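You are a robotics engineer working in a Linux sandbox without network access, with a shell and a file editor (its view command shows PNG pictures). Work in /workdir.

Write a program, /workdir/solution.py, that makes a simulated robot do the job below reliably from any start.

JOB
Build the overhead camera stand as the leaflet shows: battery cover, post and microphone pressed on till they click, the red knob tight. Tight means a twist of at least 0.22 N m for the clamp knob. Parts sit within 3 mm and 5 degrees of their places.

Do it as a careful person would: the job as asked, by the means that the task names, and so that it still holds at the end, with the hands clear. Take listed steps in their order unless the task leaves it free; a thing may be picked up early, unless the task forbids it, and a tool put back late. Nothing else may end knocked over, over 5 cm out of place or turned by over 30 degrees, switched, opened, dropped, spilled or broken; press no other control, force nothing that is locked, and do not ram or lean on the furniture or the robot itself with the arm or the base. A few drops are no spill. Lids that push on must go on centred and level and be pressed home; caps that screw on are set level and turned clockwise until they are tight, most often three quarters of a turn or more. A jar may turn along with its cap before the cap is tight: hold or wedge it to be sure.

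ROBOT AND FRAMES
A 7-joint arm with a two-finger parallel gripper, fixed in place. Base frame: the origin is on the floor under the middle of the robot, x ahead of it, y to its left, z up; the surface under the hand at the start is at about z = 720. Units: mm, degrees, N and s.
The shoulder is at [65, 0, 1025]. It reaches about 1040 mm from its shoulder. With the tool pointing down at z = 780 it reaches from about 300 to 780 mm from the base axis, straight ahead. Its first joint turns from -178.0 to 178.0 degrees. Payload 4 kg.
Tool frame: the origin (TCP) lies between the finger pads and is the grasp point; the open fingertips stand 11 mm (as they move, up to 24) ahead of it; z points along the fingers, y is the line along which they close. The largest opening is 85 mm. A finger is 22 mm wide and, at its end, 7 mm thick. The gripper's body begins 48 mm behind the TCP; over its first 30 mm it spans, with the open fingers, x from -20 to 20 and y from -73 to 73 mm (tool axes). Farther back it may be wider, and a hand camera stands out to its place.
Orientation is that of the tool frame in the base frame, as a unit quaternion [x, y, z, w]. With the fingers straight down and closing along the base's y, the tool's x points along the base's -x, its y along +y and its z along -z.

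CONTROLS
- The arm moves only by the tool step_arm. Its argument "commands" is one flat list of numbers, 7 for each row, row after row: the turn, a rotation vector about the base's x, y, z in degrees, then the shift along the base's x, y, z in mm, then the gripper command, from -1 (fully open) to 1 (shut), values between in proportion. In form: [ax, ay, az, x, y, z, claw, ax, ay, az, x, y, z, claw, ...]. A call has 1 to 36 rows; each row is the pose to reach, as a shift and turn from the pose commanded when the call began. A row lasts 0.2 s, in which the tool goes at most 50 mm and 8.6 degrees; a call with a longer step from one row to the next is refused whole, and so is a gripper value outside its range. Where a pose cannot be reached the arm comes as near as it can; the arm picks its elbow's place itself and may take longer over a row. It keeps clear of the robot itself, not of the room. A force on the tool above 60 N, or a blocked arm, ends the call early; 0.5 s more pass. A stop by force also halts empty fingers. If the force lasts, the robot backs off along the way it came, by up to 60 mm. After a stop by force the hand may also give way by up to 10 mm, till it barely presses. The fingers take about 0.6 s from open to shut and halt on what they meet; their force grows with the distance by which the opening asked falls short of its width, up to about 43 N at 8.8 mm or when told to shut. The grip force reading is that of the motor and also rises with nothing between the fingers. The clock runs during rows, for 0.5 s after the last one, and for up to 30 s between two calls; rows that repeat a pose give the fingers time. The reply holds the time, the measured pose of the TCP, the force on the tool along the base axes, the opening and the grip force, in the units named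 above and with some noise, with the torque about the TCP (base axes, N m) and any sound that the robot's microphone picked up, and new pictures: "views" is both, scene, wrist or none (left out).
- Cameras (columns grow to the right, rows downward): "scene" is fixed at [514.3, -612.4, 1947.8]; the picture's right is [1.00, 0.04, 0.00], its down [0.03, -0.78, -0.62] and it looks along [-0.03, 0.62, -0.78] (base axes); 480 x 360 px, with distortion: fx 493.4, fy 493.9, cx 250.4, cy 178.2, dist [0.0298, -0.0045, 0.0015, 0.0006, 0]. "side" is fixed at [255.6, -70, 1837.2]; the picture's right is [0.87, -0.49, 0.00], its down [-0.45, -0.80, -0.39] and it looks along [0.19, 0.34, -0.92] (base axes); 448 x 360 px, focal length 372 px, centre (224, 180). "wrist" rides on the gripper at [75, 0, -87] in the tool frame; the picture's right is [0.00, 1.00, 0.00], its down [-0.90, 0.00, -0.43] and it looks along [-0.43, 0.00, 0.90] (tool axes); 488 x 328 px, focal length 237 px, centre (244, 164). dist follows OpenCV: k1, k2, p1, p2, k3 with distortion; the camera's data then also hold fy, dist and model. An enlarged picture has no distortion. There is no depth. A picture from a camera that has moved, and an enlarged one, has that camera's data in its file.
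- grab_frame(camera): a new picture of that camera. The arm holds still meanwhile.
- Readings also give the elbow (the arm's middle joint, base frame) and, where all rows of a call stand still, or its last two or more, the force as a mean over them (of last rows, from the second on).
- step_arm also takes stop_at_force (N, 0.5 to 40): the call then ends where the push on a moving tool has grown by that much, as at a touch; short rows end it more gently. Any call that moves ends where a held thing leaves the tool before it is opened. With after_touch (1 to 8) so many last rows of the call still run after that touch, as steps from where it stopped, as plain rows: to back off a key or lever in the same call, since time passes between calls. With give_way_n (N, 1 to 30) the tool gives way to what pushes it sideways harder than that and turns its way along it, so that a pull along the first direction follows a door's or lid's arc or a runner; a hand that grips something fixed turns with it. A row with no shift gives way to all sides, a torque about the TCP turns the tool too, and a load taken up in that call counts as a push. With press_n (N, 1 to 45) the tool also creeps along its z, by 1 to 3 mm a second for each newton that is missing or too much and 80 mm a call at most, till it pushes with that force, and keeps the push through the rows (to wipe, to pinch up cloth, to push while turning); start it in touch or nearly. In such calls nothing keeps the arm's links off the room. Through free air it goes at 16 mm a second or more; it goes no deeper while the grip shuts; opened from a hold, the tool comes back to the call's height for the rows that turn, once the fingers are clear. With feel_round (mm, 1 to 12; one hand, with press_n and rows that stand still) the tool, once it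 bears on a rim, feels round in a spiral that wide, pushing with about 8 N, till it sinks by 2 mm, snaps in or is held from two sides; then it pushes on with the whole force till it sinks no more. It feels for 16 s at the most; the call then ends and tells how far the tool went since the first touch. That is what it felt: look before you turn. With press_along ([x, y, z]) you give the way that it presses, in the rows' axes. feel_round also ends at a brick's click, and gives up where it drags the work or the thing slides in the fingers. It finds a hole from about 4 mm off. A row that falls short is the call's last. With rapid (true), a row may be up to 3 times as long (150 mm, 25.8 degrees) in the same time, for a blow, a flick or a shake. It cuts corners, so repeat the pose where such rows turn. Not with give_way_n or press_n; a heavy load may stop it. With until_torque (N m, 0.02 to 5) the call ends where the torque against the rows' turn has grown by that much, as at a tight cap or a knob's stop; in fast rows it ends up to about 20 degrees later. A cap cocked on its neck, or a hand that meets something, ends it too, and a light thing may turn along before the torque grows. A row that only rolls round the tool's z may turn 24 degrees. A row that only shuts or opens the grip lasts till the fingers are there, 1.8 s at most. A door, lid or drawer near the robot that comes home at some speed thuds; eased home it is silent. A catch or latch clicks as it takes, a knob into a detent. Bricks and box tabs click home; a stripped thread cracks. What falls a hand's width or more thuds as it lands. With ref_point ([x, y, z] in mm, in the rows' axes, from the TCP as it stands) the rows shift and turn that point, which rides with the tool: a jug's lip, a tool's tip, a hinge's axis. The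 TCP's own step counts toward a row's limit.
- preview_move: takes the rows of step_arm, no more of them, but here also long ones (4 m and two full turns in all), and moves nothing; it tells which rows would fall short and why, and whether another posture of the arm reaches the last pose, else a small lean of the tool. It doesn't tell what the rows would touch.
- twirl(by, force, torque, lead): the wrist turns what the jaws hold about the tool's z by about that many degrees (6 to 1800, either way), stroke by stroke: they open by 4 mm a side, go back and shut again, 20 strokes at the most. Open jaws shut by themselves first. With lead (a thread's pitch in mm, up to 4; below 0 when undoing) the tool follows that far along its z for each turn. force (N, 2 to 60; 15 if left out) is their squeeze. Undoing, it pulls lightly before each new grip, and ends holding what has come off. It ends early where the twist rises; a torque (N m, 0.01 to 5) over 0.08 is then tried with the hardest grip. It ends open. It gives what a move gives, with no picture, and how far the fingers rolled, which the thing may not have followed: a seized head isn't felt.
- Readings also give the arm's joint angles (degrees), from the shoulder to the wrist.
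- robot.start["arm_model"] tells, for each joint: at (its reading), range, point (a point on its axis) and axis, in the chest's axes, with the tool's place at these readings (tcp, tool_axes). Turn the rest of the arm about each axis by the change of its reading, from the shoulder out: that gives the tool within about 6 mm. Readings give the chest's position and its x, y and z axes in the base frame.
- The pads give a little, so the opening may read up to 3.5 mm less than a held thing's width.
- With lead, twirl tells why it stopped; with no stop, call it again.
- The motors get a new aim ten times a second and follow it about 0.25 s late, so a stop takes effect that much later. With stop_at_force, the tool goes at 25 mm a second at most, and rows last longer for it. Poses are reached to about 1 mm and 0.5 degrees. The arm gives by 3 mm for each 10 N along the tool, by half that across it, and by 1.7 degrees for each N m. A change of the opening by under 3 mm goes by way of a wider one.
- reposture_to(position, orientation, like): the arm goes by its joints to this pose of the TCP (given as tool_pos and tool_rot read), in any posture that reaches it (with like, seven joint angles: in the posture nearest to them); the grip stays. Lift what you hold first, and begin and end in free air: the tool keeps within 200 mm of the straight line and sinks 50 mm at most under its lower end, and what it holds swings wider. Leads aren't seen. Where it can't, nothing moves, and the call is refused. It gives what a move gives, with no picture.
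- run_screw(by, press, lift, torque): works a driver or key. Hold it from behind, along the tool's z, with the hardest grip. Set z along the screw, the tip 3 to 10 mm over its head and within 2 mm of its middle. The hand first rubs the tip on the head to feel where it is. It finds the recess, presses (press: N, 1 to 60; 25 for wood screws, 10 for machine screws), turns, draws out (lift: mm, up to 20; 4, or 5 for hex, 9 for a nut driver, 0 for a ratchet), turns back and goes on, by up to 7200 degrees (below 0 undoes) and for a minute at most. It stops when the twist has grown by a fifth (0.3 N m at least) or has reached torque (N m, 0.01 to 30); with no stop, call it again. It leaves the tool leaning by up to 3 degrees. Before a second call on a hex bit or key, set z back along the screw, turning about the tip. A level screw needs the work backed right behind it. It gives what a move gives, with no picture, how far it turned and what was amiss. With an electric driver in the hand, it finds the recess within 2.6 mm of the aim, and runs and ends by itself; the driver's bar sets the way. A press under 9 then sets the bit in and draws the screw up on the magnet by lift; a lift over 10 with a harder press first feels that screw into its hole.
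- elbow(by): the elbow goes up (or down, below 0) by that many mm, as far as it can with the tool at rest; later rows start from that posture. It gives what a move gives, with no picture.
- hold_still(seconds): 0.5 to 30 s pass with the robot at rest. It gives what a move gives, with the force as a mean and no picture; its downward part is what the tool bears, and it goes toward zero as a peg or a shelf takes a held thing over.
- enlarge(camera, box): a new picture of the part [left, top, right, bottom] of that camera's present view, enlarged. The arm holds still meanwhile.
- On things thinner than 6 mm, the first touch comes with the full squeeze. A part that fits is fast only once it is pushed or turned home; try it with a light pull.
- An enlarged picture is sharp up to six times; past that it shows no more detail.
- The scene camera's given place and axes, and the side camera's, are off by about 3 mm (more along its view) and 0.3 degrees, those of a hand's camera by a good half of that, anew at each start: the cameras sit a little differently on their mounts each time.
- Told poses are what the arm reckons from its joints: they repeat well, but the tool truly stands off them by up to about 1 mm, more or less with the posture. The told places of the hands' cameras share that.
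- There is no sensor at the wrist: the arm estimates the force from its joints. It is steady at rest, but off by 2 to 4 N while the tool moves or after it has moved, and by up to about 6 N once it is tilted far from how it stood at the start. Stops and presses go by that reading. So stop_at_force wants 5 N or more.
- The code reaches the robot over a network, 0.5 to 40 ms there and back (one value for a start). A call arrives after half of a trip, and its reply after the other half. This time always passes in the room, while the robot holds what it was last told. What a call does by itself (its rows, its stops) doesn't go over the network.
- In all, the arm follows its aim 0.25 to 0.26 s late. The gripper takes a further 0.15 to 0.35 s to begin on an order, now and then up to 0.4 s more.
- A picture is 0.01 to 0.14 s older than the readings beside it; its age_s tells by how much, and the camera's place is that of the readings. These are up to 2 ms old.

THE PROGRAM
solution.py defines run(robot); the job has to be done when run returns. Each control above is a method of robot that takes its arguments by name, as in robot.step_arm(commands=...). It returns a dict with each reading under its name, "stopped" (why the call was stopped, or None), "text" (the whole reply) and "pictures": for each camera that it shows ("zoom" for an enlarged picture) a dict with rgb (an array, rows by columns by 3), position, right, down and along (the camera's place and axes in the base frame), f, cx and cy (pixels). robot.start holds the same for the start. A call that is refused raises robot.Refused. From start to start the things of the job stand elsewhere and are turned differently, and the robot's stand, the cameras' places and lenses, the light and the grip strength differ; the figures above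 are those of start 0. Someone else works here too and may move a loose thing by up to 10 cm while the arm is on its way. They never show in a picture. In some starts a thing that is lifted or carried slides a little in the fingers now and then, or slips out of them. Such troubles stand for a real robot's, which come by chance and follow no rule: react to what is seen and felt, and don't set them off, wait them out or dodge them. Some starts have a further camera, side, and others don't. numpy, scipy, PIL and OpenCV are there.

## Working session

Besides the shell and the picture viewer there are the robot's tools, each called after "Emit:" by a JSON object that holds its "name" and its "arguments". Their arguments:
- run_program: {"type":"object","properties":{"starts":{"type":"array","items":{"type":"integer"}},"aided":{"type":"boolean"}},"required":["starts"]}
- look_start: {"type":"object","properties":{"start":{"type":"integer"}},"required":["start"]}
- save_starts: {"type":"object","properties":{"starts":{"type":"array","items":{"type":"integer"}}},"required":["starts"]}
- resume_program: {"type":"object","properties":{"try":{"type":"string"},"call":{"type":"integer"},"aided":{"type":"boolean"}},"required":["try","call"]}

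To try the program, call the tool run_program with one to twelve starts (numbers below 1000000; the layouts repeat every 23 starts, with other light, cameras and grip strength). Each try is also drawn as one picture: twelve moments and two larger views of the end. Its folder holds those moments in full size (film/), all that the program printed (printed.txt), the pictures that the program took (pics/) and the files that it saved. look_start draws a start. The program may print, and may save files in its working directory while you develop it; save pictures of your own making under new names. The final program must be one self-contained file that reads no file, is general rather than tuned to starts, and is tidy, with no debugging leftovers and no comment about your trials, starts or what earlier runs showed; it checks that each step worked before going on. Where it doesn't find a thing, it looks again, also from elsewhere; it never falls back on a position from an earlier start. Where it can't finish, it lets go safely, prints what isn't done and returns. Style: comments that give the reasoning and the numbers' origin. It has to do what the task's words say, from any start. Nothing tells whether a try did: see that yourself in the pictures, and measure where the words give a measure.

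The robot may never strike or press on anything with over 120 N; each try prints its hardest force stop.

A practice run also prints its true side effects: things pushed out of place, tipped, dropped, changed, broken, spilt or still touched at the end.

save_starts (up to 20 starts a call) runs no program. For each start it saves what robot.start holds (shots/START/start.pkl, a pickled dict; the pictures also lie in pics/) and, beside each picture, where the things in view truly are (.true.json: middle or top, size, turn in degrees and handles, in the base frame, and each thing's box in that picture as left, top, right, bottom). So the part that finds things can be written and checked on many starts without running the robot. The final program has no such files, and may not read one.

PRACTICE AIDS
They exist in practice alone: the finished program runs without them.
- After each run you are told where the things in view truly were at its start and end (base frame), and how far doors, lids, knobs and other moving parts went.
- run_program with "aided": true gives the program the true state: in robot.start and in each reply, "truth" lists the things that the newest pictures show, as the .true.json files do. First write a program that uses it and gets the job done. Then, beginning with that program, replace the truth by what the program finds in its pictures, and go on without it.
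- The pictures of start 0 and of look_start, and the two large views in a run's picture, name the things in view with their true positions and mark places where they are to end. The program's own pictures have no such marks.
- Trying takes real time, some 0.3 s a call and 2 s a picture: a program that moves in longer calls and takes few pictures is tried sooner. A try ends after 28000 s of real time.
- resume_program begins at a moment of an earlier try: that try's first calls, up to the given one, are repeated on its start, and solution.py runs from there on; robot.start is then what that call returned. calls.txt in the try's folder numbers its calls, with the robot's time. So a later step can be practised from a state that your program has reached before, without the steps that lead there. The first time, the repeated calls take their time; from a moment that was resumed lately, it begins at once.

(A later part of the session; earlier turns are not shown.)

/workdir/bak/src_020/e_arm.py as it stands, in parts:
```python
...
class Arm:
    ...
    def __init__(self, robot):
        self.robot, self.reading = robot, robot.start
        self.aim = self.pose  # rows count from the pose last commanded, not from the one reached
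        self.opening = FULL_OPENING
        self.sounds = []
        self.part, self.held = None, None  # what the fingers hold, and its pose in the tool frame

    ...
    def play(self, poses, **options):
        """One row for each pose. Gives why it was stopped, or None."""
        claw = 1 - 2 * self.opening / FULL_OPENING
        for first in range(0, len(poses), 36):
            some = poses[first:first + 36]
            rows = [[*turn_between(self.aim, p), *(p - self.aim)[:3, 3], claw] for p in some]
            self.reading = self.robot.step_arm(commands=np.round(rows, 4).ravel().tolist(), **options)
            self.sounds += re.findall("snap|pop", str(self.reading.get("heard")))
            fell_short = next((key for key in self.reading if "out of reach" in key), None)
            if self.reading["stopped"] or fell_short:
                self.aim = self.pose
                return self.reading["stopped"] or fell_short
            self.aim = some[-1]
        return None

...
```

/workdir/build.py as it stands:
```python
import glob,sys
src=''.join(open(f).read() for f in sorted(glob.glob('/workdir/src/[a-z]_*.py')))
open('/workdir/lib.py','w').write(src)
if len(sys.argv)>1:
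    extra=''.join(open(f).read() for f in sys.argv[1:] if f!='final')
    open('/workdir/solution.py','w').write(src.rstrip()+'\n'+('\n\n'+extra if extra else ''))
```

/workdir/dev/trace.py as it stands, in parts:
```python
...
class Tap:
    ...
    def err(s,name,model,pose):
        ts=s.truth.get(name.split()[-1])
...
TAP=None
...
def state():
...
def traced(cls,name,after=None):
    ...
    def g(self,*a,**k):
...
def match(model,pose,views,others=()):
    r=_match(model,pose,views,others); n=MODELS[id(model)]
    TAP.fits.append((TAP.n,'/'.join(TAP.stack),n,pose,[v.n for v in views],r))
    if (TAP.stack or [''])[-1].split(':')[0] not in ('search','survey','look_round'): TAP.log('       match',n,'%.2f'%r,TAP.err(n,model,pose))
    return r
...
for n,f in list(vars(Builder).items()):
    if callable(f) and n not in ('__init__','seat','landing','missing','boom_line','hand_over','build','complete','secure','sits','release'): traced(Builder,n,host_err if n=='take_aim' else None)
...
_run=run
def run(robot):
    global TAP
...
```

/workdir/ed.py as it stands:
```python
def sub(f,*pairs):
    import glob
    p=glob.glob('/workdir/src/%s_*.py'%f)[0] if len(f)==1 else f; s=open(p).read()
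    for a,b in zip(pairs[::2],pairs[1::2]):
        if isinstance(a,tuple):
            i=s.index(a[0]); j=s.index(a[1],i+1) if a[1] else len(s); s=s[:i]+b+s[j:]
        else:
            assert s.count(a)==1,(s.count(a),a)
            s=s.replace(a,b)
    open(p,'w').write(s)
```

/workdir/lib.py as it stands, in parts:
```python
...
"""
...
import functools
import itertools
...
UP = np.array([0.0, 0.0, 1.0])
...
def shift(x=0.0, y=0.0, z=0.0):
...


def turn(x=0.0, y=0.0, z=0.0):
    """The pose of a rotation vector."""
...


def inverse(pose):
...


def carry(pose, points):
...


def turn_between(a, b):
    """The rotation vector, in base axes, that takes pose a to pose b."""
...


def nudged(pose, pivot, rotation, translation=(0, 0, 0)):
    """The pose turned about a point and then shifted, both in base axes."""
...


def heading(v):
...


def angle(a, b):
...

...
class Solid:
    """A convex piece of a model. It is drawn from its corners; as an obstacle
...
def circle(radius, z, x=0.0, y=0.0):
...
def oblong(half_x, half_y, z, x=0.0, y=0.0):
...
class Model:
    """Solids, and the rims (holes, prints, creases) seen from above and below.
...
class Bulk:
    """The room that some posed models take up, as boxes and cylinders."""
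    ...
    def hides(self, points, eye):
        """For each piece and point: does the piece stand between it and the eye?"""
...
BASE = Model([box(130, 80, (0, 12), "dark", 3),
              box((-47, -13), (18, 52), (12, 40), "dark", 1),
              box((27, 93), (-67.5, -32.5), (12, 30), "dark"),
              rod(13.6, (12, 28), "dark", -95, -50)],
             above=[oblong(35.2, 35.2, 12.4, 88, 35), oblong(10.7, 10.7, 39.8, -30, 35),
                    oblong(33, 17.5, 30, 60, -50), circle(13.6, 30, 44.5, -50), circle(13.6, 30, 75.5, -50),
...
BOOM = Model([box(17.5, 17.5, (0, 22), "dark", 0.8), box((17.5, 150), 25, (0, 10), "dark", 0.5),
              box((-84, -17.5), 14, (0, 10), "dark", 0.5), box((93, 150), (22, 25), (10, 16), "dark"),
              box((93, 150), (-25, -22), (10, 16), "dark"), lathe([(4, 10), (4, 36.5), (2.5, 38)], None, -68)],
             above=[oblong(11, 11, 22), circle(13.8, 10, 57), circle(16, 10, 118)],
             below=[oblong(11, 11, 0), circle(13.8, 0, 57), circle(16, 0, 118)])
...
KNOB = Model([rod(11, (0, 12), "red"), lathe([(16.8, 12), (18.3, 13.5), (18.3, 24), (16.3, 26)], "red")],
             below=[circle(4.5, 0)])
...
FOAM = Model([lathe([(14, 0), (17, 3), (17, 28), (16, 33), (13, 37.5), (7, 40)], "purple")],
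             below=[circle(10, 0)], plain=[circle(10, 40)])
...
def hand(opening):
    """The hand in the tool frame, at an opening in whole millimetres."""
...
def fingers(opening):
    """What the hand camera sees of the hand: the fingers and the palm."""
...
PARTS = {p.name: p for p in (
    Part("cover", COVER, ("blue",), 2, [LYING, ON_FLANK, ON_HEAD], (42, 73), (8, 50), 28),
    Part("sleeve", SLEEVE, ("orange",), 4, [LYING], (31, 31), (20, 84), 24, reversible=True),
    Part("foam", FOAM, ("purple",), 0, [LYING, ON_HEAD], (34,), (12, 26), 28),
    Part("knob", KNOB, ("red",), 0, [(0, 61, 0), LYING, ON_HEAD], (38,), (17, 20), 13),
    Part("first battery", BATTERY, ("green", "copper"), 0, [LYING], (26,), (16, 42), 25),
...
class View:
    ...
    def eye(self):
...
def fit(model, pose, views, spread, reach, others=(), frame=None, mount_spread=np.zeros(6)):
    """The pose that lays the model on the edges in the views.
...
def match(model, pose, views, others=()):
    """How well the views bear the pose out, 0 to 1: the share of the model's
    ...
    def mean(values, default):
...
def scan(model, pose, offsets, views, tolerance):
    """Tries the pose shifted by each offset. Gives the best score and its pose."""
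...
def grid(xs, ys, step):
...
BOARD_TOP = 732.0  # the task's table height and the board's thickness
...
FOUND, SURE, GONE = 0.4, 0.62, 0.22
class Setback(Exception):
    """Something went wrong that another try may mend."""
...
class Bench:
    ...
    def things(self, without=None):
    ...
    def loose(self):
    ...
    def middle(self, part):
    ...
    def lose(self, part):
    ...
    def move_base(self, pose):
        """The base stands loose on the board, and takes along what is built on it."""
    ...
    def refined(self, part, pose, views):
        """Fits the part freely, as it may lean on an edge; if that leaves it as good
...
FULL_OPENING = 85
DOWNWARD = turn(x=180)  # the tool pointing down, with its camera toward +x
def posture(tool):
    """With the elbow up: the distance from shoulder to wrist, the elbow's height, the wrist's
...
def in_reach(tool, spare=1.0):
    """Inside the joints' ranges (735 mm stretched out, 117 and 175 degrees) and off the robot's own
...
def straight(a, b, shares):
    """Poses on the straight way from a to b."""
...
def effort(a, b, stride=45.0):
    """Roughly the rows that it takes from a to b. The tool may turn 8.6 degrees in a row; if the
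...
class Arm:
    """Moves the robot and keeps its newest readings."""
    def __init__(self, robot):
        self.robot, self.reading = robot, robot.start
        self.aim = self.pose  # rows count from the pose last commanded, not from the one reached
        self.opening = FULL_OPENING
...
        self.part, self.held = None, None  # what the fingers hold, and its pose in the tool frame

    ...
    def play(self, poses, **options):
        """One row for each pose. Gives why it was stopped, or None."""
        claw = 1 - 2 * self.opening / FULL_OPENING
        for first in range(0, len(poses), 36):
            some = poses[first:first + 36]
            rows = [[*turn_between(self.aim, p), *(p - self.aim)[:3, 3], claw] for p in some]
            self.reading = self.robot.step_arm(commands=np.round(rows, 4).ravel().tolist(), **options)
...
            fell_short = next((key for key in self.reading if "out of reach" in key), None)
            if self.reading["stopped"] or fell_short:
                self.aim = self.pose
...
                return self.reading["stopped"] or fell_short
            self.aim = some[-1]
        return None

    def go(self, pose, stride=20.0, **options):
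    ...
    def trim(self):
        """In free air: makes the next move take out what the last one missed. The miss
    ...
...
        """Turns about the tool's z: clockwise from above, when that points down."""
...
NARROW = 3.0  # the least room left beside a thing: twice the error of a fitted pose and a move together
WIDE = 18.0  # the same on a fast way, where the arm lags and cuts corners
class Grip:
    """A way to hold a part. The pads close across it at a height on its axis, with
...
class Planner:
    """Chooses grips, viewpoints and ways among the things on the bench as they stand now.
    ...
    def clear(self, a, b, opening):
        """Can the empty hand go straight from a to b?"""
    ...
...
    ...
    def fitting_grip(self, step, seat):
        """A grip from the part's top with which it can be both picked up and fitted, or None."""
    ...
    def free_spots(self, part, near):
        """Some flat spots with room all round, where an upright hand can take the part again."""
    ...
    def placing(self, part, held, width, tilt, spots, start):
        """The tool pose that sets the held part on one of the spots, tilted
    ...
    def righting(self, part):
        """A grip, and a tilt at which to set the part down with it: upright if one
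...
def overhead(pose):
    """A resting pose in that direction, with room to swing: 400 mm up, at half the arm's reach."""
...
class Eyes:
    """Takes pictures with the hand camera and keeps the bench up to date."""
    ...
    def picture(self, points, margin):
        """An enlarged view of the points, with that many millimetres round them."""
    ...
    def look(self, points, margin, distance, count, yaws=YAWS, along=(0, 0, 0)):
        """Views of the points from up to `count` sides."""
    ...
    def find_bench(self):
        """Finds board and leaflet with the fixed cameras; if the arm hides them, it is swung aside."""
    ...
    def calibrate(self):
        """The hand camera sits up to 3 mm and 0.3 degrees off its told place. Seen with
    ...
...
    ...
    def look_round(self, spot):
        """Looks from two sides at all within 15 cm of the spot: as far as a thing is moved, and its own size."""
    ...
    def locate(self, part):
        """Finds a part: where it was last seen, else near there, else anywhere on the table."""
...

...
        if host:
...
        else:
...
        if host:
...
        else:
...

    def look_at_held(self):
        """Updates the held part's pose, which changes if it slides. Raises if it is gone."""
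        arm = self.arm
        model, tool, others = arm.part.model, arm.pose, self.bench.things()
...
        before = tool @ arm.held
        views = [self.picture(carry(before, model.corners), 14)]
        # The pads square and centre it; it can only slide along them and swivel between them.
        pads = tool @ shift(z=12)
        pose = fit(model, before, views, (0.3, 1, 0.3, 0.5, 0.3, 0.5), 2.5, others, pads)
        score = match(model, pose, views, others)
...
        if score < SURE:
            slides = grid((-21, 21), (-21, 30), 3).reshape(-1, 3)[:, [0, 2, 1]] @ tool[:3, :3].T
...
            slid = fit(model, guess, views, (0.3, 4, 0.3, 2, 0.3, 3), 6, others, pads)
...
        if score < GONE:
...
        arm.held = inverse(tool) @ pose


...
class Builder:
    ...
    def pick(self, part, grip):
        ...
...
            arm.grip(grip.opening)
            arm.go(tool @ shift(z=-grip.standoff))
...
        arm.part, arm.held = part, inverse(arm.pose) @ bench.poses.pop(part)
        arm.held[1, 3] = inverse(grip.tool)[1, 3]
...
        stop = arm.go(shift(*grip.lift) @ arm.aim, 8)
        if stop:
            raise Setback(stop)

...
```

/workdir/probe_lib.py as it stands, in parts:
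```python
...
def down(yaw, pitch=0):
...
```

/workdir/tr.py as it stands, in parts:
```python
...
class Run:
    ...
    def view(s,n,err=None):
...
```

```bash
cd /workdir && mkdir -p bak && cp -r src bak/src_020 && grep -c "Dropped" src/*.py; python3 - <<'E'
from ed import sub
sub('b','(20, 20), (55, 135), 45)','(20, 20), (11, 135), 45)',
'''def fingertips(opening):''','''def squashed(model, width):
    """A soft part's model as it looks between pads that far apart."""
    return Model([Solid(s.corners * (1, width / model.size[1], 1), s.colour, s.is_round) for s in model.solids])


def fingertips(opening):''',
'waist: between which heights it has those widths.','waist: between which heights the pads can take it.')
sub('c','"brass": ((37, 52), (0.5, 2), (0.3, 9))','"brass": ((30, 52), (0.48, 2), (0.3, 9))')
sub('d','''def find_workplace(views):''','''class Dropped(Setback):
    """The held part has left the fingers."""


def find_workplace(views):''',
'''        self.last_seen = {}  # where each missing part was
''','''        self.last_seen = {}  # where each missing part was
        self.snags = []  # tool poses that something unseen kept the hand from reaching
''',
'''                if score > GONE:
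                    self.poses[part] = pose''','''                if score > GONE / 2:
                    self.poses[part] = pose''')
sub('e','''                self.aim = self.pose
                return self.reading["stopped"] or fell_short''','''                self.aim = self.pose
                if self.part and "left the tool" in str(self.reading["stopped"]):
                    raise Dropped("it has slipped out of the fingers")
                return self.reading["stopped"] or fell_short''',
('''    def roll(self, by, **options):''','    def raise_elbow'),'''    def roll(self, by):
        """Turns about the tool's z: clockwise from above, when that points down."""
        count = int(abs(by) / 9) + 1
        self.play([self.aim @ turn(z=by * k / count) for k in range(1, count + 1)])

''')
sub('f','''        if not in_reach(tool) or self.room(tool, grip.width) < NARROW:
            return False
''','''        if not in_reach(tool) or self.room(tool, grip.width) < NARROW or any(effort(tool, s, 4) < 3 for s in self.bench.snags):
            return False
''',
'''for model, pose in self.things])
        room''','''for model, pose in self.things]
                         + [snag[:3, 3] for snag in bench.snags])
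        room''',
'for depth in (20, 14, 10, 7, 4) if','for depth in (20, 14, 10, 7, 4, 2) if',
'''    def fitting_spin(self, step, seat, held, width):''','''    def can_fit(self, step, home, width):
        """Has the hand room to take the part home, to open by 6 mm a side, and to leave?"""
        return self.clear(shift(z=4) @ home, shift(z=max(step.entries[0], step.part.depth) + 26) @ home, width + 12)

    def fitting_spin(self, step, seat, held, width):''',
('''            tool = shift(z=4) @ seat @ turn(z=spin)''','    def fitting_grip'),'''            home = seat @ turn(z=spin) @ inverse(held)
            room = min(self.room(shift(z=4) @ home, width + 12), 10)
            options.append((abs(posture(home)[3] - step.roll) / 60 - room, spin, home))
        return next((spin for _, spin, home in sorted(options, key=lambda o: o[0]) if self.can_fit(step, home, width)), None)

    def from_above(self, tips, opening, spins):
        """The roomiest tool pose that points down with the fingertips at the origin of `tips`."""
        tools = [tips @ shift(z=fingertips(opening)) @ turn(z=spin) @ DOWNWARD for spin in spins]
        return max(tools, key=lambda t: 100 * in_reach(t) + min(self.room(shift(z=20) @ t, opening), 15) - abs(posture(t)[3]) / 60)

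''')
sub('g','''        base = fit(BASE, bench.base, views, (0.01, 0.01, 2, 10, 10, 0.1), 25)
''','''        if len(views) < 2:
            raise Setback("the base is out of the hand's reach")
        base = fit(BASE, bench.base, views, (0.01, 0.01, 2, 10, 10, 0.1), 25)
''',
'''    def survey(self):
        """Looks over the board and the table round it, high enough to pass over any part."""''','''    def find_base(self):
        """Looks where the base stands now, as it too is loose."""
        bench = self.bench
        views = self.look(carry(bench.base, oblong(130, 80, 12)), 100, 450, 2)
        offsets = grid((-132, 132), (-132, 132), 6).reshape(-1, 3)
        _, rough = max((scan(BASE, bench.base @ turn(z=yaw), offsets, views, 3) for yaw in range(-46, 47, 2)), key=lambda t: t[0])
        found = []
        for pose in (bench.base, rough):
            bench.move_base(pose)
            pose = fit(BASE, pose, views, (0.01, 0.01, 1.5, 5, 5, 0.1), 8, bench.things(BASE))
            found.append((match(BASE, pose, views, bench.things(BASE)), pose))
        bench.move_base(max(found, key=lambda t: t[0])[1])

    def survey(self, yaws=YAWS):
        """Looks over the board and the table round it, high enough to pass over any part."""''',
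'self.look(area, 0, 420, 1)','self.look(area, 0, 420, 1, yaws)',
'yaws=range(-140, 141, 20)','yaws=YAWS',
'''def travel(arm''','''YAWS = range(-140, 141, 20)  # of the hand, for a look


def travel(arm''',
'''        self.survey()
        if not found():
            raise Setback("it is nowhere to be seen")''','''        # With the hand turned to either side, the camera sees past things and glare shifts.
        for yaws in ((60, 90), (-60, -90)):
            self.survey(yaws)
            if found():
                return
        raise Setback("it is nowhere to be seen")''',
'''        before = tool @ arm.held
''','''        if model is FOAM:
            model = squashed(FOAM, arm.reading["width"] + 0.4)  # the pads give that much
            arm.held = arm.held @ turn(z=heading(arm.held[1, :2]) - 90)
        before = tool @ arm.held
''',
'raise Setback("the held thing left the tool")','raise Dropped("it is no longer between the fingers")',
'''        if score < GONE:
            raise Dropped''','''        if score < GONE and arm.reading["finger_force"] > 10 and arm.width > 10:
            raise Setback("it can't be made out in the fingers")
        if score < GONE:
            raise Dropped''',
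('''        guesses = [before]
''','        if score < GONE and'),'''        # The farther a pose is from the one expected, the better it has to match.
        guesses = [(before, 1.15)]
        if score < SURE:
            slides = grid((-21, 21), (-21, 30), 3).reshape(-1, 3)[:, [0, 2, 1]] @ tool[:3, :3].T
            swivels = [nudged(before, pads[:3, 3], swivel * tool[:3, 1]) for swivel in range(-48, 49, 4)]
            guesses.append((max((scan(model, p, slides, views, 1.6) for p in swivels), key=lambda t: t[0])[1], 1.3))
        for guess, handicap in guesses:
            slid = fit(model, guess, views, (0.3, 4, 0.3, 2, 0.3, 3), 6, others, pads)
            slid_score = match(model, slid, views, others)
            if slid_score > handicap * score:
                pose, score = slid, slid_score
''')
E
cat > src/h_build.py <<'E'
# ---------------------------------------------------------------- building

class Step:
    """A picture of the leaflet.

    host: the part that this one goes on (None: the base). place: its origin in the host's frame.
    bears: how far over that place the hand can take it by lowering alone.
    entries: the heights over that at which it could land on a rim or a tip.
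    roll: how the wrist is best turned for it.
    """

    def __init__(self, name, host, place, entries, clicks=False, bears=0.0, roll=0):
        self.part, self.host, self.place = PARTS[name], PARTS.get(host), shift(*place)
        self.entries, self.clicks, self.bears, self.roll = entries, clicks, bears, roll


THREAD_PITCH, THREAD_LENGTH = 1.25, 7.5  # M8; how far the knob runs down from where it first bears
STEPS = {step.part.name: step for step in (
    Step("first battery", None, (44.5, -50, 12), [18]),
    Step("second battery", None, (75.5, -50, 12), [18]),
    Step("cover", None, (60, -50, 12), [50, 18], clicks=True),
    Step("post", None, (-30, 35, 13.3), [27], clicks=True),
    Step("sleeve", "post", (0, 0, 34.7), [128, 113]),
    Step("boom", "post", (0, 0, 126.7), [36, 21]),
    Step("washer", "post", (0, 0, 148.7), [14]),
    # Set on with the wrist wound back, so that the first stroke is a long one.
    Step("knob", "post", (0, 0, 151.5), [4], bears=THREAD_LENGTH, roll=120),
    Step("weight", "boom", (-68, 0, 10), [28]),
    Step("lamp", "boom", (57, 0, -2), [12]),
    Step("camera", "boom", (118, 0, -6), [16, 6]),
    Step("mic", None, (-95, -50, 12), [16], clicks=True),
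    # Squeezed oval, it only takes the microphone's tip; once let go it springs round and slides on.
    Step("foam", "mic", (0, 0, 49), [4], bears=22))}
# Where to try next after landing on a rim, in the tool's x and y. The holes have about
# 1 mm of play, and the camera's slanting view is least sure along x.
MISSES = [(0, 0), (0, 0), (0.9, 0), (-0.9, 0), (0, 0.9), (0, -0.9), (1.8, 0), (-1.8, 0)]
TOUCH = 6.0  # N; the force reading is off by up to 4 N on a moving arm
PUSH = 5.5  # mm past a touch; the arm gives 1 mm for about 2 N, and a catch takes 5 N
TIGHT = 0.33  # N m; the 0.22 asked for, and twice the error of the reading


class Screwing:
    """Turns the knob on its stud, stroke by stroke. Unless the knob is pushed down meanwhile, the twist
    lifts the post out of its catch. A stop by torque would let that push off, so the end is felt for in steps."""

    RUN = 360 * THREAD_LENGTH / THREAD_PITCH

    def __init__(self, arm):
        self.arm, knob = arm, arm.aim @ arm.held
        grip = Grip(arm.part, 0, 0, arm.part.top, arm.part.depth)
        self.centred = knob @ turn(z=heading(inverse(arm.held)[:2, 0])) @ grip.tool
        self.askew = inverse(self.centred) @ arm.aim  # till the first new grip
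        self.turned = self.wound = 0.0  # the knob in all, and the wrist
        # The last joint has to stay within 140 degrees of its middle.
        self.first, self.last = arm.reading["joint angles"][6] + np.array([-140, 140])
        self.strains = []

    def pose(self, height):
        sunk = THREAD_PITCH * min(self.turned, self.RUN + 360) / 360
        return shift(z=height - sunk) @ self.centred @ turn(z=self.wound) @ self.askew

    def twist(self, by):
        """Turns on, and says whether that seems to have taken more than the turns before."""
        arm, rows, count = self.arm, [self.pose(-PUSH)], int(abs(by) / 8) + 1
        for _ in range(count):
            self.turned += by / count
            self.wound += by / count
            rows.append(self.pose(-PUSH))
        if arm.play(rows):
            left = turn_between(rows[-1], arm.aim)[2]
            left = (left + 10) % 360 - 10 if by > 0 else left
            self.turned, self.wound = self.turned - left, self.wound - left
        # Two rough measures: the reading, and how far the arm gives (1.7 degrees for each N m).
        self.strains.append(0.3 * arm.reading["moment"][2] + 0.7 * turn_between(arm.aim, arm.pose)[2] / 1.7)
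        return self.strains[-1] - np.median(self.strains) > 0.2

    def open(self):
        """Lets go, and gives the twist that the knob had. The torque reading has an offset
        that only holds still while the arm does, so that is what the reading loses."""
        holding = self.arm.reading["moment"][2]
        self.arm.grip(48)
        return holding - self.arm.reading["moment"][2]

    def shut(self):
        self.arm.go(self.pose(0), 6)
        self.arm.grip(0)
        if self.arm.width < 30:
            raise Dropped("it has come off the stud")

    def tighten(self):
        """From a grip on the knob to an open hand. Says whether it was measured as tight."""
        torques = [0.0]
        while True:
            free_run = self.RUN - 330 - self.turned  # the thread may take up to a turn early
            if torques[-1] > 0.15:
                self.twist((TIGHT + 0.1 - torques[-1]) / 0.013)  # the twist grows by 0.013 N m a degree
            elif free_run > 1:
                self.twist(min(self.last - self.wound, free_run))
            else:
                while self.wound < self.last and not self.twist(10):
                    pass
            torques.append(self.open())
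            self.askew = np.eye(4)
            # Weak fingers may slip on the knob a little short of the aim.
            if torques[-1] > TIGHT or sum(torque > 0.15 for torque in torques) > 8 or self.turned > 2 * self.RUN:
                return max(torques) > TIGHT - 0.06
            if self.wound > self.last - 30:
                self.arm.go(self.pose(0))
                self.arm.roll(self.first - self.wound)
                self.wound = self.first
            self.shut()


class Builder:
    """Does the steps."""

    def __init__(self, robot):
        self.arm = Arm(robot)
        self.eyes = Eyes(robot, self.arm)
        self.flaws = []  # of parts that are built in, and that further tries didn't mend

    @property
    def bench(self):
        return self.eyes.bench

    def seat(self, step):
        return (self.bench.poses[step.host] if step.host else self.bench.base) @ step.place

    def landing(self, step):
        return self.seat(step) @ shift(z=step.bears)

    def pick(self, part, grip):
        arm, bench, model = self.arm, self.bench, part.model
        travel(arm, Planner(bench), bench.poses[part] @ grip.tool @ shift(z=-grip.standoff), grip.opening)
        # A last look, since someone may have moved it while the hand was on its way.
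        views, others = [self.eyes.picture(carry(bench.poses[part], model.corners), 12)], bench.things(part)
        pose = fit(model, bench.poses[part], views, (0.1, 0.1, 0.7, 1.5, 1.5, 0.2), 4, others)
        if match(model, pose, views, others) < GONE:
            raise Setback("it has been moved")
        bench.poses[part] = pose
        tool = pose @ grip.tool
        stop = arm.go(tool @ shift(z=-grip.standoff / 2), 5, stop_at_force=1.5 * TOUCH)
        if not stop:
            arm.trim()
            stop = arm.go(tool, 4, stop_at_force=1.5 * TOUCH)
        if stop:
            bench.snags.append(tool)
            arm.go(tool @ shift(z=-grip.standoff))
            raise Setback("the fingers met something on the way in")
        # The foam takes 2 N for a squeeze of 5 mm, which is many times its weight.
        squeeze = 5 if model is FOAM else 0
        arm.grip(grip.width - squeeze if squeeze else 0)
        if abs(arm.width + squeeze - grip.width) > 4:
            arm.grip(grip.opening)
            arm.go(tool @ shift(z=-grip.standoff))
            raise Setback("the fingers didn't close on it")
        arm.part, arm.held = part, inverse(arm.pose) @ bench.poses.pop(part)
        arm.held[1, 3] = inverse(grip.tool)[1, 3]
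        stop = arm.go(shift(*grip.lift) @ arm.aim, 8)
        if stop:
            raise Setback(stop)

    def hand_over(self):
        """From here on the held part counts as standing where it is."""
        arm = self.arm
        self.bench.poses[arm.part] = arm.pose @ arm.held
        arm.part = arm.held = None

    def release(self, standoff):
        """Opens a little and backs the hand off along its fingers."""
        arm = self.arm
        self.hand_over()
        arm.grip(arm.width + 14)
        arm.go(arm.aim @ shift(z=-standoff), 15)

    def set_down(self, tilt=0):
        """Stands the held part on a free spot."""
        arm = self.arm
        for _ in range(3):
            planner = Planner(self.bench, spare=0.4)
            for _ in range(2):  # once more there, in case it has slid on the way
                self.eyes.look_at_held()
                spots = planner.free_spots(arm.part, carry(arm.pose @ arm.held, arm.part.model.middle))
                tool = planner.placing(arm.part, arm.held, arm.width, tilt, spots, arm.aim)
                if tool is None:
                    raise Setback("there is no way to set it down")
                travel(arm, planner, shift(z=30) @ tool)
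            if not arm.go(shift(z=8) @ tool, 4, stop_at_force=TOUCH):
                arm.trim()
                arm.go(tool, 2, stop_at_force=TOUCH)
                return self.release(60)
            self.bench.snags.append(tool)
            arm.go(shift(z=50) @ arm.aim)
        raise Setback("something is in the way at every free spot")

    def stand_up(self, part):
        """Moves a part to a free spot, upright or on the way to that. Says whether it could be gripped."""
        grip, tilt = Planner(self.bench, part).righting(part)
        if grip:
            self.pick(part, grip)
            self.set_down(tilt)
        return grip is not None

    def make_room(self, part):
        """Moves the nearest loose part that can be in the open hand's way."""
        bench = self.bench

        def gap(other):
            return other.model.bulk.gap(part.model.skin, inverse(bench.poses[other]) @ bench.poses[part], 100)

        for other in sorted((p for p in bench.loose() if p is not part and gap(p) < 70), key=gap):
            self.eyes.locate(other)
            if self.stand_up(other):
                return self.eyes.locate(other)
        raise Setback("there is no room to grip it")

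    def fetch(self, step):
        """Picks the step's part up the way it has to be held, standing it up first if need be."""
        part = step.part
        for _ in range(6):
            self.eyes.locate(part)
            grip = Planner(self.bench, part).fitting_grip(step, self.landing(step))
            if grip:
                return self.pick(part, grip)
            if not self.stand_up(part):
                self.make_room(part)
        raise Setback("it won't stand up")

    def take_aim(self, step):
        """Looks at the held part and its host from right beside the place, where the errors
        of arm and camera are the same for both. Gives the tool's pose with the part landed."""
        arm, bench, planner = self.arm, self.bench, Planner(self.bench, spare=0.4)
        spin = planner.fitting_spin(step, self.landing(step), arm.held, arm.width)
        if spin is None:
            raise Setback("the hand has no room at its place")
        mouth = carry(self.landing(step), circle(16, step.entries[-1])[::4])
        over = shift(z=step.entries[0]) @ self.landing(step) @ turn(z=spin) @ inverse(arm.held)
        options = []
        for offset in itertools.product((0, -30, -55), (0, -45, 45), (-18, -45, -75)):
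            tool = over @ shift(*offset)
            if in_reach(tool) and planner.room(tool, arm.width, arm.part, arm.held) > 10:
                screens = Bulk(planner.things + [(fingers(arm.width), tool), (arm.part.model, tool @ arm.held)])
                hidden = screens.hides(mouth + 2 * UP, (tool @ self.eyes.mount)[:3, 3]).any(0).mean()
                options.append((hidden + np.linalg.norm(offset) / 250, tool))
        if not options:
            raise Setback("the hand has no room over its place")
        travel(arm, planner, min(options, key=lambda o: o[0])[1])
        self.eyes.look_at_host(step.host, mouth)
        self.eyes.look_at_held()
        home = self.landing(step) @ turn(z=spin) @ inverse(arm.held)
        # Pushed in aslant, a part would swivel on between the pads.
        if angle(home[:3, 2], -UP) > 12 or not Planner(bench, spare=0.4).can_fit(step, home, arm.width):
            raise Setback("it has slid too far in the fingers")
        return home

    def lower(self, step, home):
        """Lowers the part by touch, creeping at each rim. Says whether it got all the way down."""
        arm = self.arm
        top = step.entries[0] + 4
        travel(arm, Planner(self.bench), shift(z=top + 16) @ home)
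        for height in (top + 8, top):
            arm.go(shift(z=height) @ home, 4)
            arm.trim()
        arm.clicked = False
        heights = [top]
        while heights[-1] > 0.5:
            # A stop comes 0.25 s late: 1 mm a row keeps a landing under 10 N.
            careful = any(-3 < heights[-1] - rim < 7 for rim in (*step.entries, -2))
            heights.append(max(heights[-1] - (1 if careful else 4), 0.5))
        arm.play([shift(z=height) @ home for height in heights], stop_at_force=TOUCH)
        left = (arm.pose - home)[2, 3]
        if 2.5 < left < step.entries[-1] - 4:  # it is in, and merely rubs
            arm.go(shift(z=0.5 - left) @ arm.aim, 1.5, stop_at_force=2 * TOUCH)
            left = (arm.pose - home)[2, 3]
        if left > 2.5 and not arm.clicked:
            arm.go(shift(z=top + 14 - left) @ arm.aim, 10)
            return False
        return True

    def press(self):
        """Presses the held part till its catch clicks, with 20 N at most: beyond that it slides in the fingers."""
        arm, start = self.arm, self.arm.aim
        for depth in (4.5, 7, 10):
            arm.go(shift(z=-depth) @ start, 1.5)
            if arm.clicked:
                break
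        arm.go(shift(z=-2) @ start)
        return arm.clicked

    def push_on(self, part):
        """Presses on a fitted part's top with the shut fingertips."""
        arm, planner = self.arm, Planner(self.bench)
        tool = planner.from_above(self.bench.poses[part] @ shift(z=part.top), 0, range(0, 360, 15))
        travel(arm, planner, shift(z=40) @ tool, 0)
        arm.go(shift(z=-PUSH) @ tool, 3, stop_at_force=2.5 * TOUCH)
        arm.go(shift(z=30) @ tool, 8)

    def secure(self):
        """If a catch has been heard to let go, presses home all that are in, each by what stands on it."""
        built = self.bench.built
        for _ in range(3):
            if not self.arm.popped:
                return
            self.arm.popped = False
            for pile in (("cover",), ("knob", "post"), ("foam", "mic")):
                for part in [PARTS[name] for name in pile if PARTS[name] in built][:1]:
                    self.push_on(part)
        if self.arm.popped:
            self.flaws.append("a catch keeps letting go")

    def boom_line(self):
        """Where the boom belongs, whatever the post's play in its socket."""
        return self.bench.base @ STEPS["post"].place @ STEPS["boom"].place

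    def boom_miss(self):
        """Measures the boom. Gives how far the camera's hole stands aside from where it belongs."""
        bench, boom = self.bench, PARTS["boom"]
        views = self.eyes.look(carry(self.boom_line(), BOOM.skin.dots[::7]), 20, 280, 2)
        bench.move_base(fit(BASE, bench.base, views, (0.02, 0.02, 0.5, 1.5, 1.5, 0.2), 4, bench.things(BASE)))
        pose, others = self.boom_line(), bench.things(boom)
        for reach in (12, 4):
            pose = fit(BOOM, pose, views, (0.5, 1, 3, 1, 1, 0.5), reach, others, pose)
        bench.poses[boom] = pose
        return abs((inverse(self.boom_line()) @ pose @ STEPS["camera"].place)[1, 3])

    def straighten_boom(self):
        """Closes the fingers just to the boom's width round its far end, which swings it into line."""
        arm, planner = self.arm, Planner(self.bench)
        # Tightening again will drag it clockwise by about half a millimetre.
        tool = planner.from_above(self.boom_line() @ shift(125, 0.5, 2), 50, (0, 180))
        travel(arm, planner, shift(z=40) @ tool, FULL_OPENING)
        arm.go(shift(z=20) @ tool, 5)
        arm.trim()
        if not arm.go(tool, 4, stop_at_force=TOUCH):
            for opening in (66, 58, 50.5, 64):  # in steps, so as not to fling it
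                arm.grip(opening)
        arm.go(shift(z=40) @ tool, 10)

    def clamp(self, step):
        """Screws the held knob tight. It drags the boom round on its way down; if that ends
        out of line, the knob is eased by a quarter turn and the boom set straight."""
        arm, bench, screwing = self.arm, self.bench, Screwing(self.arm)
        self.hand_over()

        def leave():
            bench.poses[step.part] = self.seat(step)
            arm.go(screwing.pose(40), 15)

        def take():
            screwing.wound = screwing.first + 90
            travel(arm, Planner(bench), screwing.pose(40), 56)
            screwing.shut()

        tight = screwing.tighten()
        leave()
        if not (tight or self.inspect(step)):
            raise Setback("its thread doesn't take")
        bench.built.append(step.part)
        for _ in range(3):
            # Half of the 3 mm allowed; the camera's play in its hole takes up to 1 mm more.
            if self.boom_miss() < 1.5 and tight:
                return
            take()
            screwing.twist(-90)
            screwing.open()
            leave()
            self.flaws.append("the knob isn't tight")
            try:
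                self.straighten_boom()
            finally:
                take()
                tight = screwing.tighten()
                self.flaws.pop()
                leave()
        self.flaws += ["the knob isn't tight"] * (not tight) + ["the boom is out of line"] * bool(self.boom_miss() > 3)

    def sits(self, step, views):
        """Do the views show the part in its place? If not, it is noted as missing."""
        bench, part, model, seat = self.bench, step.part, step.part.model, self.seat(step)
        others = bench.things(part)
        # The boom hangs by 5 degrees till the knob is down.
        pose = fit(model, seat, views, (1, 3 if model is BOOM else 1, 1, 0.7, 0.7, 0.7), 3 + model.radius / 15, others, seat)
        score = match(model, pose, views, others)
        free_score, free = bench.refined(part, seat, views)
        astray = (free_score > max(1.25 * score, FOUND)
                  and (np.linalg.norm((free - seat)[:3, 3]) > 3.5 or angle(free[:3, 2], seat[:3, 2]) > 8))
        if astray or score < GONE or np.linalg.norm((pose - seat)[:3, 3]) > 3:
            bench.poses[part] = free
            return False
        return True

    def inspect(self, step):
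        """Looks at a part's place from two sides. Says whether it sits there."""
        model, seat = step.part.model, self.seat(step)
        self.bench.poses[step.part] = seat
        return self.sits(step, self.eyes.look(carry(seat, model.skin.dots[::7]), 20, 220 + model.radius / 2, 2))

    def do(self, step):
        arm, part = self.arm, step.part
        self.fetch(step)
        if not any(self.lower(step, self.take_aim(step) @ shift(*miss)) for miss in MISSES):
            raise Setback("it won't go in")
        if part.model is KNOB:
            return self.clamp(step)
        if part.model is BOOM:
            arm.roll(-2)  # about as far as the knob will drag it the other way
        clicked = step.clicks and self.press()
        self.release(part.depth + 25)
        self.bench.poses[part] = self.seat(step)
        if part.model is FOAM:
            self.push_on(part)
        if step.clicks and not clicked:
            raise Setback("it hasn't clicked")
        # A catch only clicks with its part in place.
        if not (clicked or self.inspect(step)):
            raise Setback("it doesn't sit in its place")
        self.bench.built.append(part)

    def let_go(self):
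        """Empties the hand without dropping anything: on a free spot, else on whatever is below."""
        arm, part = self.arm, self.arm.part
        for tilt in (0, 90, angle(arm.held[:3, 2], -UP)):
            try:
                return self.set_down(tilt)
            except Dropped:
                raise
            except Setback:
                continue
        arm.go(shift(z=BOARD_TOP - 12 - arm.aim[2, 3]) @ arm.aim, 4, stop_at_force=TOUCH)
        self.release(40)
        self.bench.lose(part)

    def recover(self, step, setback):
        """Frees the hand after a setback and looks at what that may have changed."""
        arm, bench = self.arm, self.bench
        if arm.part and not isinstance(setback, Dropped):
            with contextlib.suppress(Dropped):
                self.let_go()
        fallen = arm.part
        if fallen:
            self.hand_over()
            bench.lose(fallen)
            # The fingers may have shut on what the part was going over.
            arm.grip(fallen.widths[0] + 10)
        elif arm.opening < arm.width - 3:
            arm.grip(arm.width + 10)
        while Planner(bench).room(arm.aim, arm.width) < WIDE and not arm.go(shift(z=30) @ arm.aim, 10):
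            pass
        self.eyes.find_base()
        over_place = fallen is step.part and np.linalg.norm((bench.last_seen[fallen] - carry(self.seat(step), fallen.model.middle))[:2]) < 10
        if over_place and self.inspect(step) and not step.clicks and fallen.model is not KNOB:
            bench.built.append(fallen)
        elif fallen:
            self.eyes.look_round(bench.last_seen[fallen])

    def complete(self, step):
        """Does a step, mending setbacks. Raises if they go on."""
        setback = None
        for _ in range(8):
            try:
                if setback:
                    self.recover(step, setback)
                if step.part not in self.bench.built:
                    self.do(step)
                return self.secure()
            except (Setback, self.arm.robot.Refused) as trouble:
                setback = trouble
                print(f"{step.part.name}: {setback}")
        raise setback

    def check_stand(self):
        """Looks whether the parts that merely rest on the stand are still there."""
        bench = self.bench
        steps = [STEPS[name] for name in ("weight", "lamp", "camera", "foam")]
        views = self.eyes.look(np.vstack([carry(self.seat(s), s.part.model.skin.dots[::7]) for s in steps]), 10, 320, 3)
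        for step in steps:
            if not (self.sits(step, views) or self.inspect(step)):
                bench.built.remove(step.part)

    def build(self):
        eyes = self.eyes
        eyes.find_bench()
        eyes.calibrate()
        # No way is planned low over the bench while a part is unaccounted for, if looking again can help it.
        for yaws in (YAWS, (60, 90), (-60, -90)):
            if len(self.bench.poses) < len(PARTS):
                eyes.survey(yaws)
        for _ in range(2):
            if self.missing():
                for name in self.missing():
                    self.complete(STEPS[name])
                self.check_stand()

    def missing(self):
        return [name for name, step in STEPS.items() if not self.bench or step.part not in self.bench.built]

    def withdraw(self):
        """Ends with the hand empty, open and well above everything."""
        with contextlib.suppress(Dropped):
            if self.arm.part:
                self.let_go()
        self.arm.part = None
        travel(self.arm, Planner(self.bench), overhead(self.arm.aim))
        self.arm.grip(FULL_OPENING)


def run(robot):
    builder = Builder(robot)
    for task in (builder.build, builder.withdraw):
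        try:
            task()
        except (Setback, robot.Refused) as setback:
            print("Gave up:", setback)
        if not builder.bench:
            break
    undone = builder.missing() + builder.flaws
    print("Not done: " + ", ".join(undone) if undone else "The stand is built.")
E
python3 - <<'E'
from ed import sub
sub('a','import functools','import contextlib\nimport functools')
sub('e','''        self.sounds = []
''','''        self.clicked = self.popped = False  # the last sound of a catch was a click; one has let go
''','''            self.sounds += re.findall("snap|pop", str(self.reading.get("heard")))
''','''            for sound in re.findall("snap|pop", str(self.reading.get("heard"))):
                self.clicked, self.popped = sound == "snap", self.popped or sound == "pop"
''')
sub('g','''            arm.held = arm.held @ turn(z=heading(arm.held[1, :2]) - 90)
''','',
'''    def look_at_held(self):''','''    def look_at_host(self, host, mouth):
        """Updates the pose of what the held part goes on (None: the base), above all near these points."""
        arm, bench = self.arm, self.bench
        views = [self.picture(mouth, 30), self.picture(mouth, 120)]
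        others = bench.things(host or BASE) + [(arm.part.model, arm.pose @ arm.held)]
        if host:
            pose = fit(host.model, bench.poses[host], views, (0.3, 0.3, 0.5, 1, 1, 0.2), 4, others, shift(*mouth.mean(0)))
        else:
            pose = fit(BASE, bench.base, views, (0.02, 0.02, 0.5, 1.5, 1.5, 0.2), 4, others)
        if match(host.model if host else BASE, pose, views, others) < GONE / 2:
            raise Setback("its place isn't where it was")
        if host:
            bench.poses[host] = pose
        else:
            bench.move_base(pose)

    def look_at_held(self):''')
sub('h','''        arm.held[1, 3] = inverse(grip.tool)[1, 3]
''','''        arm.held[1, 3] = inverse(grip.tool)[1, 3]
        if not part.sides:  # told with its y between the pads
            arm.held = arm.held @ turn(z=heading(arm.held[1, :2]) - 90)
''')
sub('/workdir/dev/trace.py',"not in ('__init__','seat')","not in ('__init__','seat','landing','missing','boom_line','hand_over','build','complete','secure','sits','release')",
"_run=run\n","traced(Screwing,'open'); traced(Screwing,'tighten',lambda s,a,r:'turned %.0f'%s.turned); traced(Eyes,'find_base',lambda s,a,r:TAP.err('base',BASE,s.bench.base)); traced(Eyes,'look_at_host')\n_run=run\n",
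"if TAP.stack[-1].split","if (TAP.stack or [''])[-1].split")
E
python3 build.py dev/trace.py; python3 -m pyflakes lib.py 2>&1 | head; cat > tmp/q.py <<'E'
from tr import *
R=Run('020_start12'); b=R.bench(1000); P=PARTS['post']; t0=time.time(); g,t=Planner(b,P).righting(P); print(g and (g.tool[:3,3],g.opening,g.lift),t,time.time()-t0)
for nm in ('018_start1','018_start2','018_start3','018_start7'):
  R=Run(nm); out=[]
  for name,s in STEPS.items():
    ns=[n for n,c in R.shots.items() if c['tag'].endswith('take_aim:'+name)][:2]; st=R.state(ns[-1],'lower'); b=R.bench(ns[-1],'lower')
    others=b.things(s.host or BASE)+[(s.part.model,R.tool(ns[0])@st['held'])]; vs=[R.view(n) for n in ns]
    m,p=(s.host.model,b.poses[s.host]) if s.host else (BASE,b.base)
    out.append('%.2f/%.2f'%(match(m,p,vs,others),match(m,fit(m,shift(25,20)@p,vs,(.1,.1,.5,1.5,1.5,.2),4,others),vs,others)))
  print(*out)
E
OMP_NUM_THREADS=1 python3 -c "exec(open('tmp/q.py').read())"
```

```text
src/a_geom.py:0
src/b_models.py:0
src/c_vision.py:0
src/d_bench.py:0
src/e_arm.py:0
src/f_plan.py:0
src/g_eyes.py:0
src/h_build.py:0
python3.13: No module named pyflakes
(array([-19.7 ,   0.  ,   7.53]), 44, array([ 0.,  0., 35.])) 90 0.2645993232727051
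0.70/0.21 0.81/0.22 0.71/0.11 0.73/0.17 0.72/0.38 0.72/0.00 0.69/0.25 0.79/0.13 0.71/0.21 0.76/0.11 0.86/0.04 0.69/0.20 0.74/0.10
0.80/0.13 0.83/0.09 0.72/0.11 0.80/0.14 0.69/0.18 0.73/0.25 0.71/0.14 0.72/0.12 0.71/0.19 0.78/0.17 0.85/0.05 0.69/0.12 0.74/0.24
0.73/0.26 0.78/0.23 0.69/0.19 0.71/0.19 0.76/0.47 0.73/0.00 0.85/0.25 0.73/0.18 0.71/0.21 0.75/0.08 0.76/0.08 0.65/0.23 0.75/0.17
0.81/0.26 0.87/0.26 0.76/0.17 0.79/0.20 0.75/0.37 0.60/0.13 0.73/0.46 0.78/0.17 0.76/0.27 0.82/0.09 0.74/0.08 0.76/0.25 0.79/0.15
```

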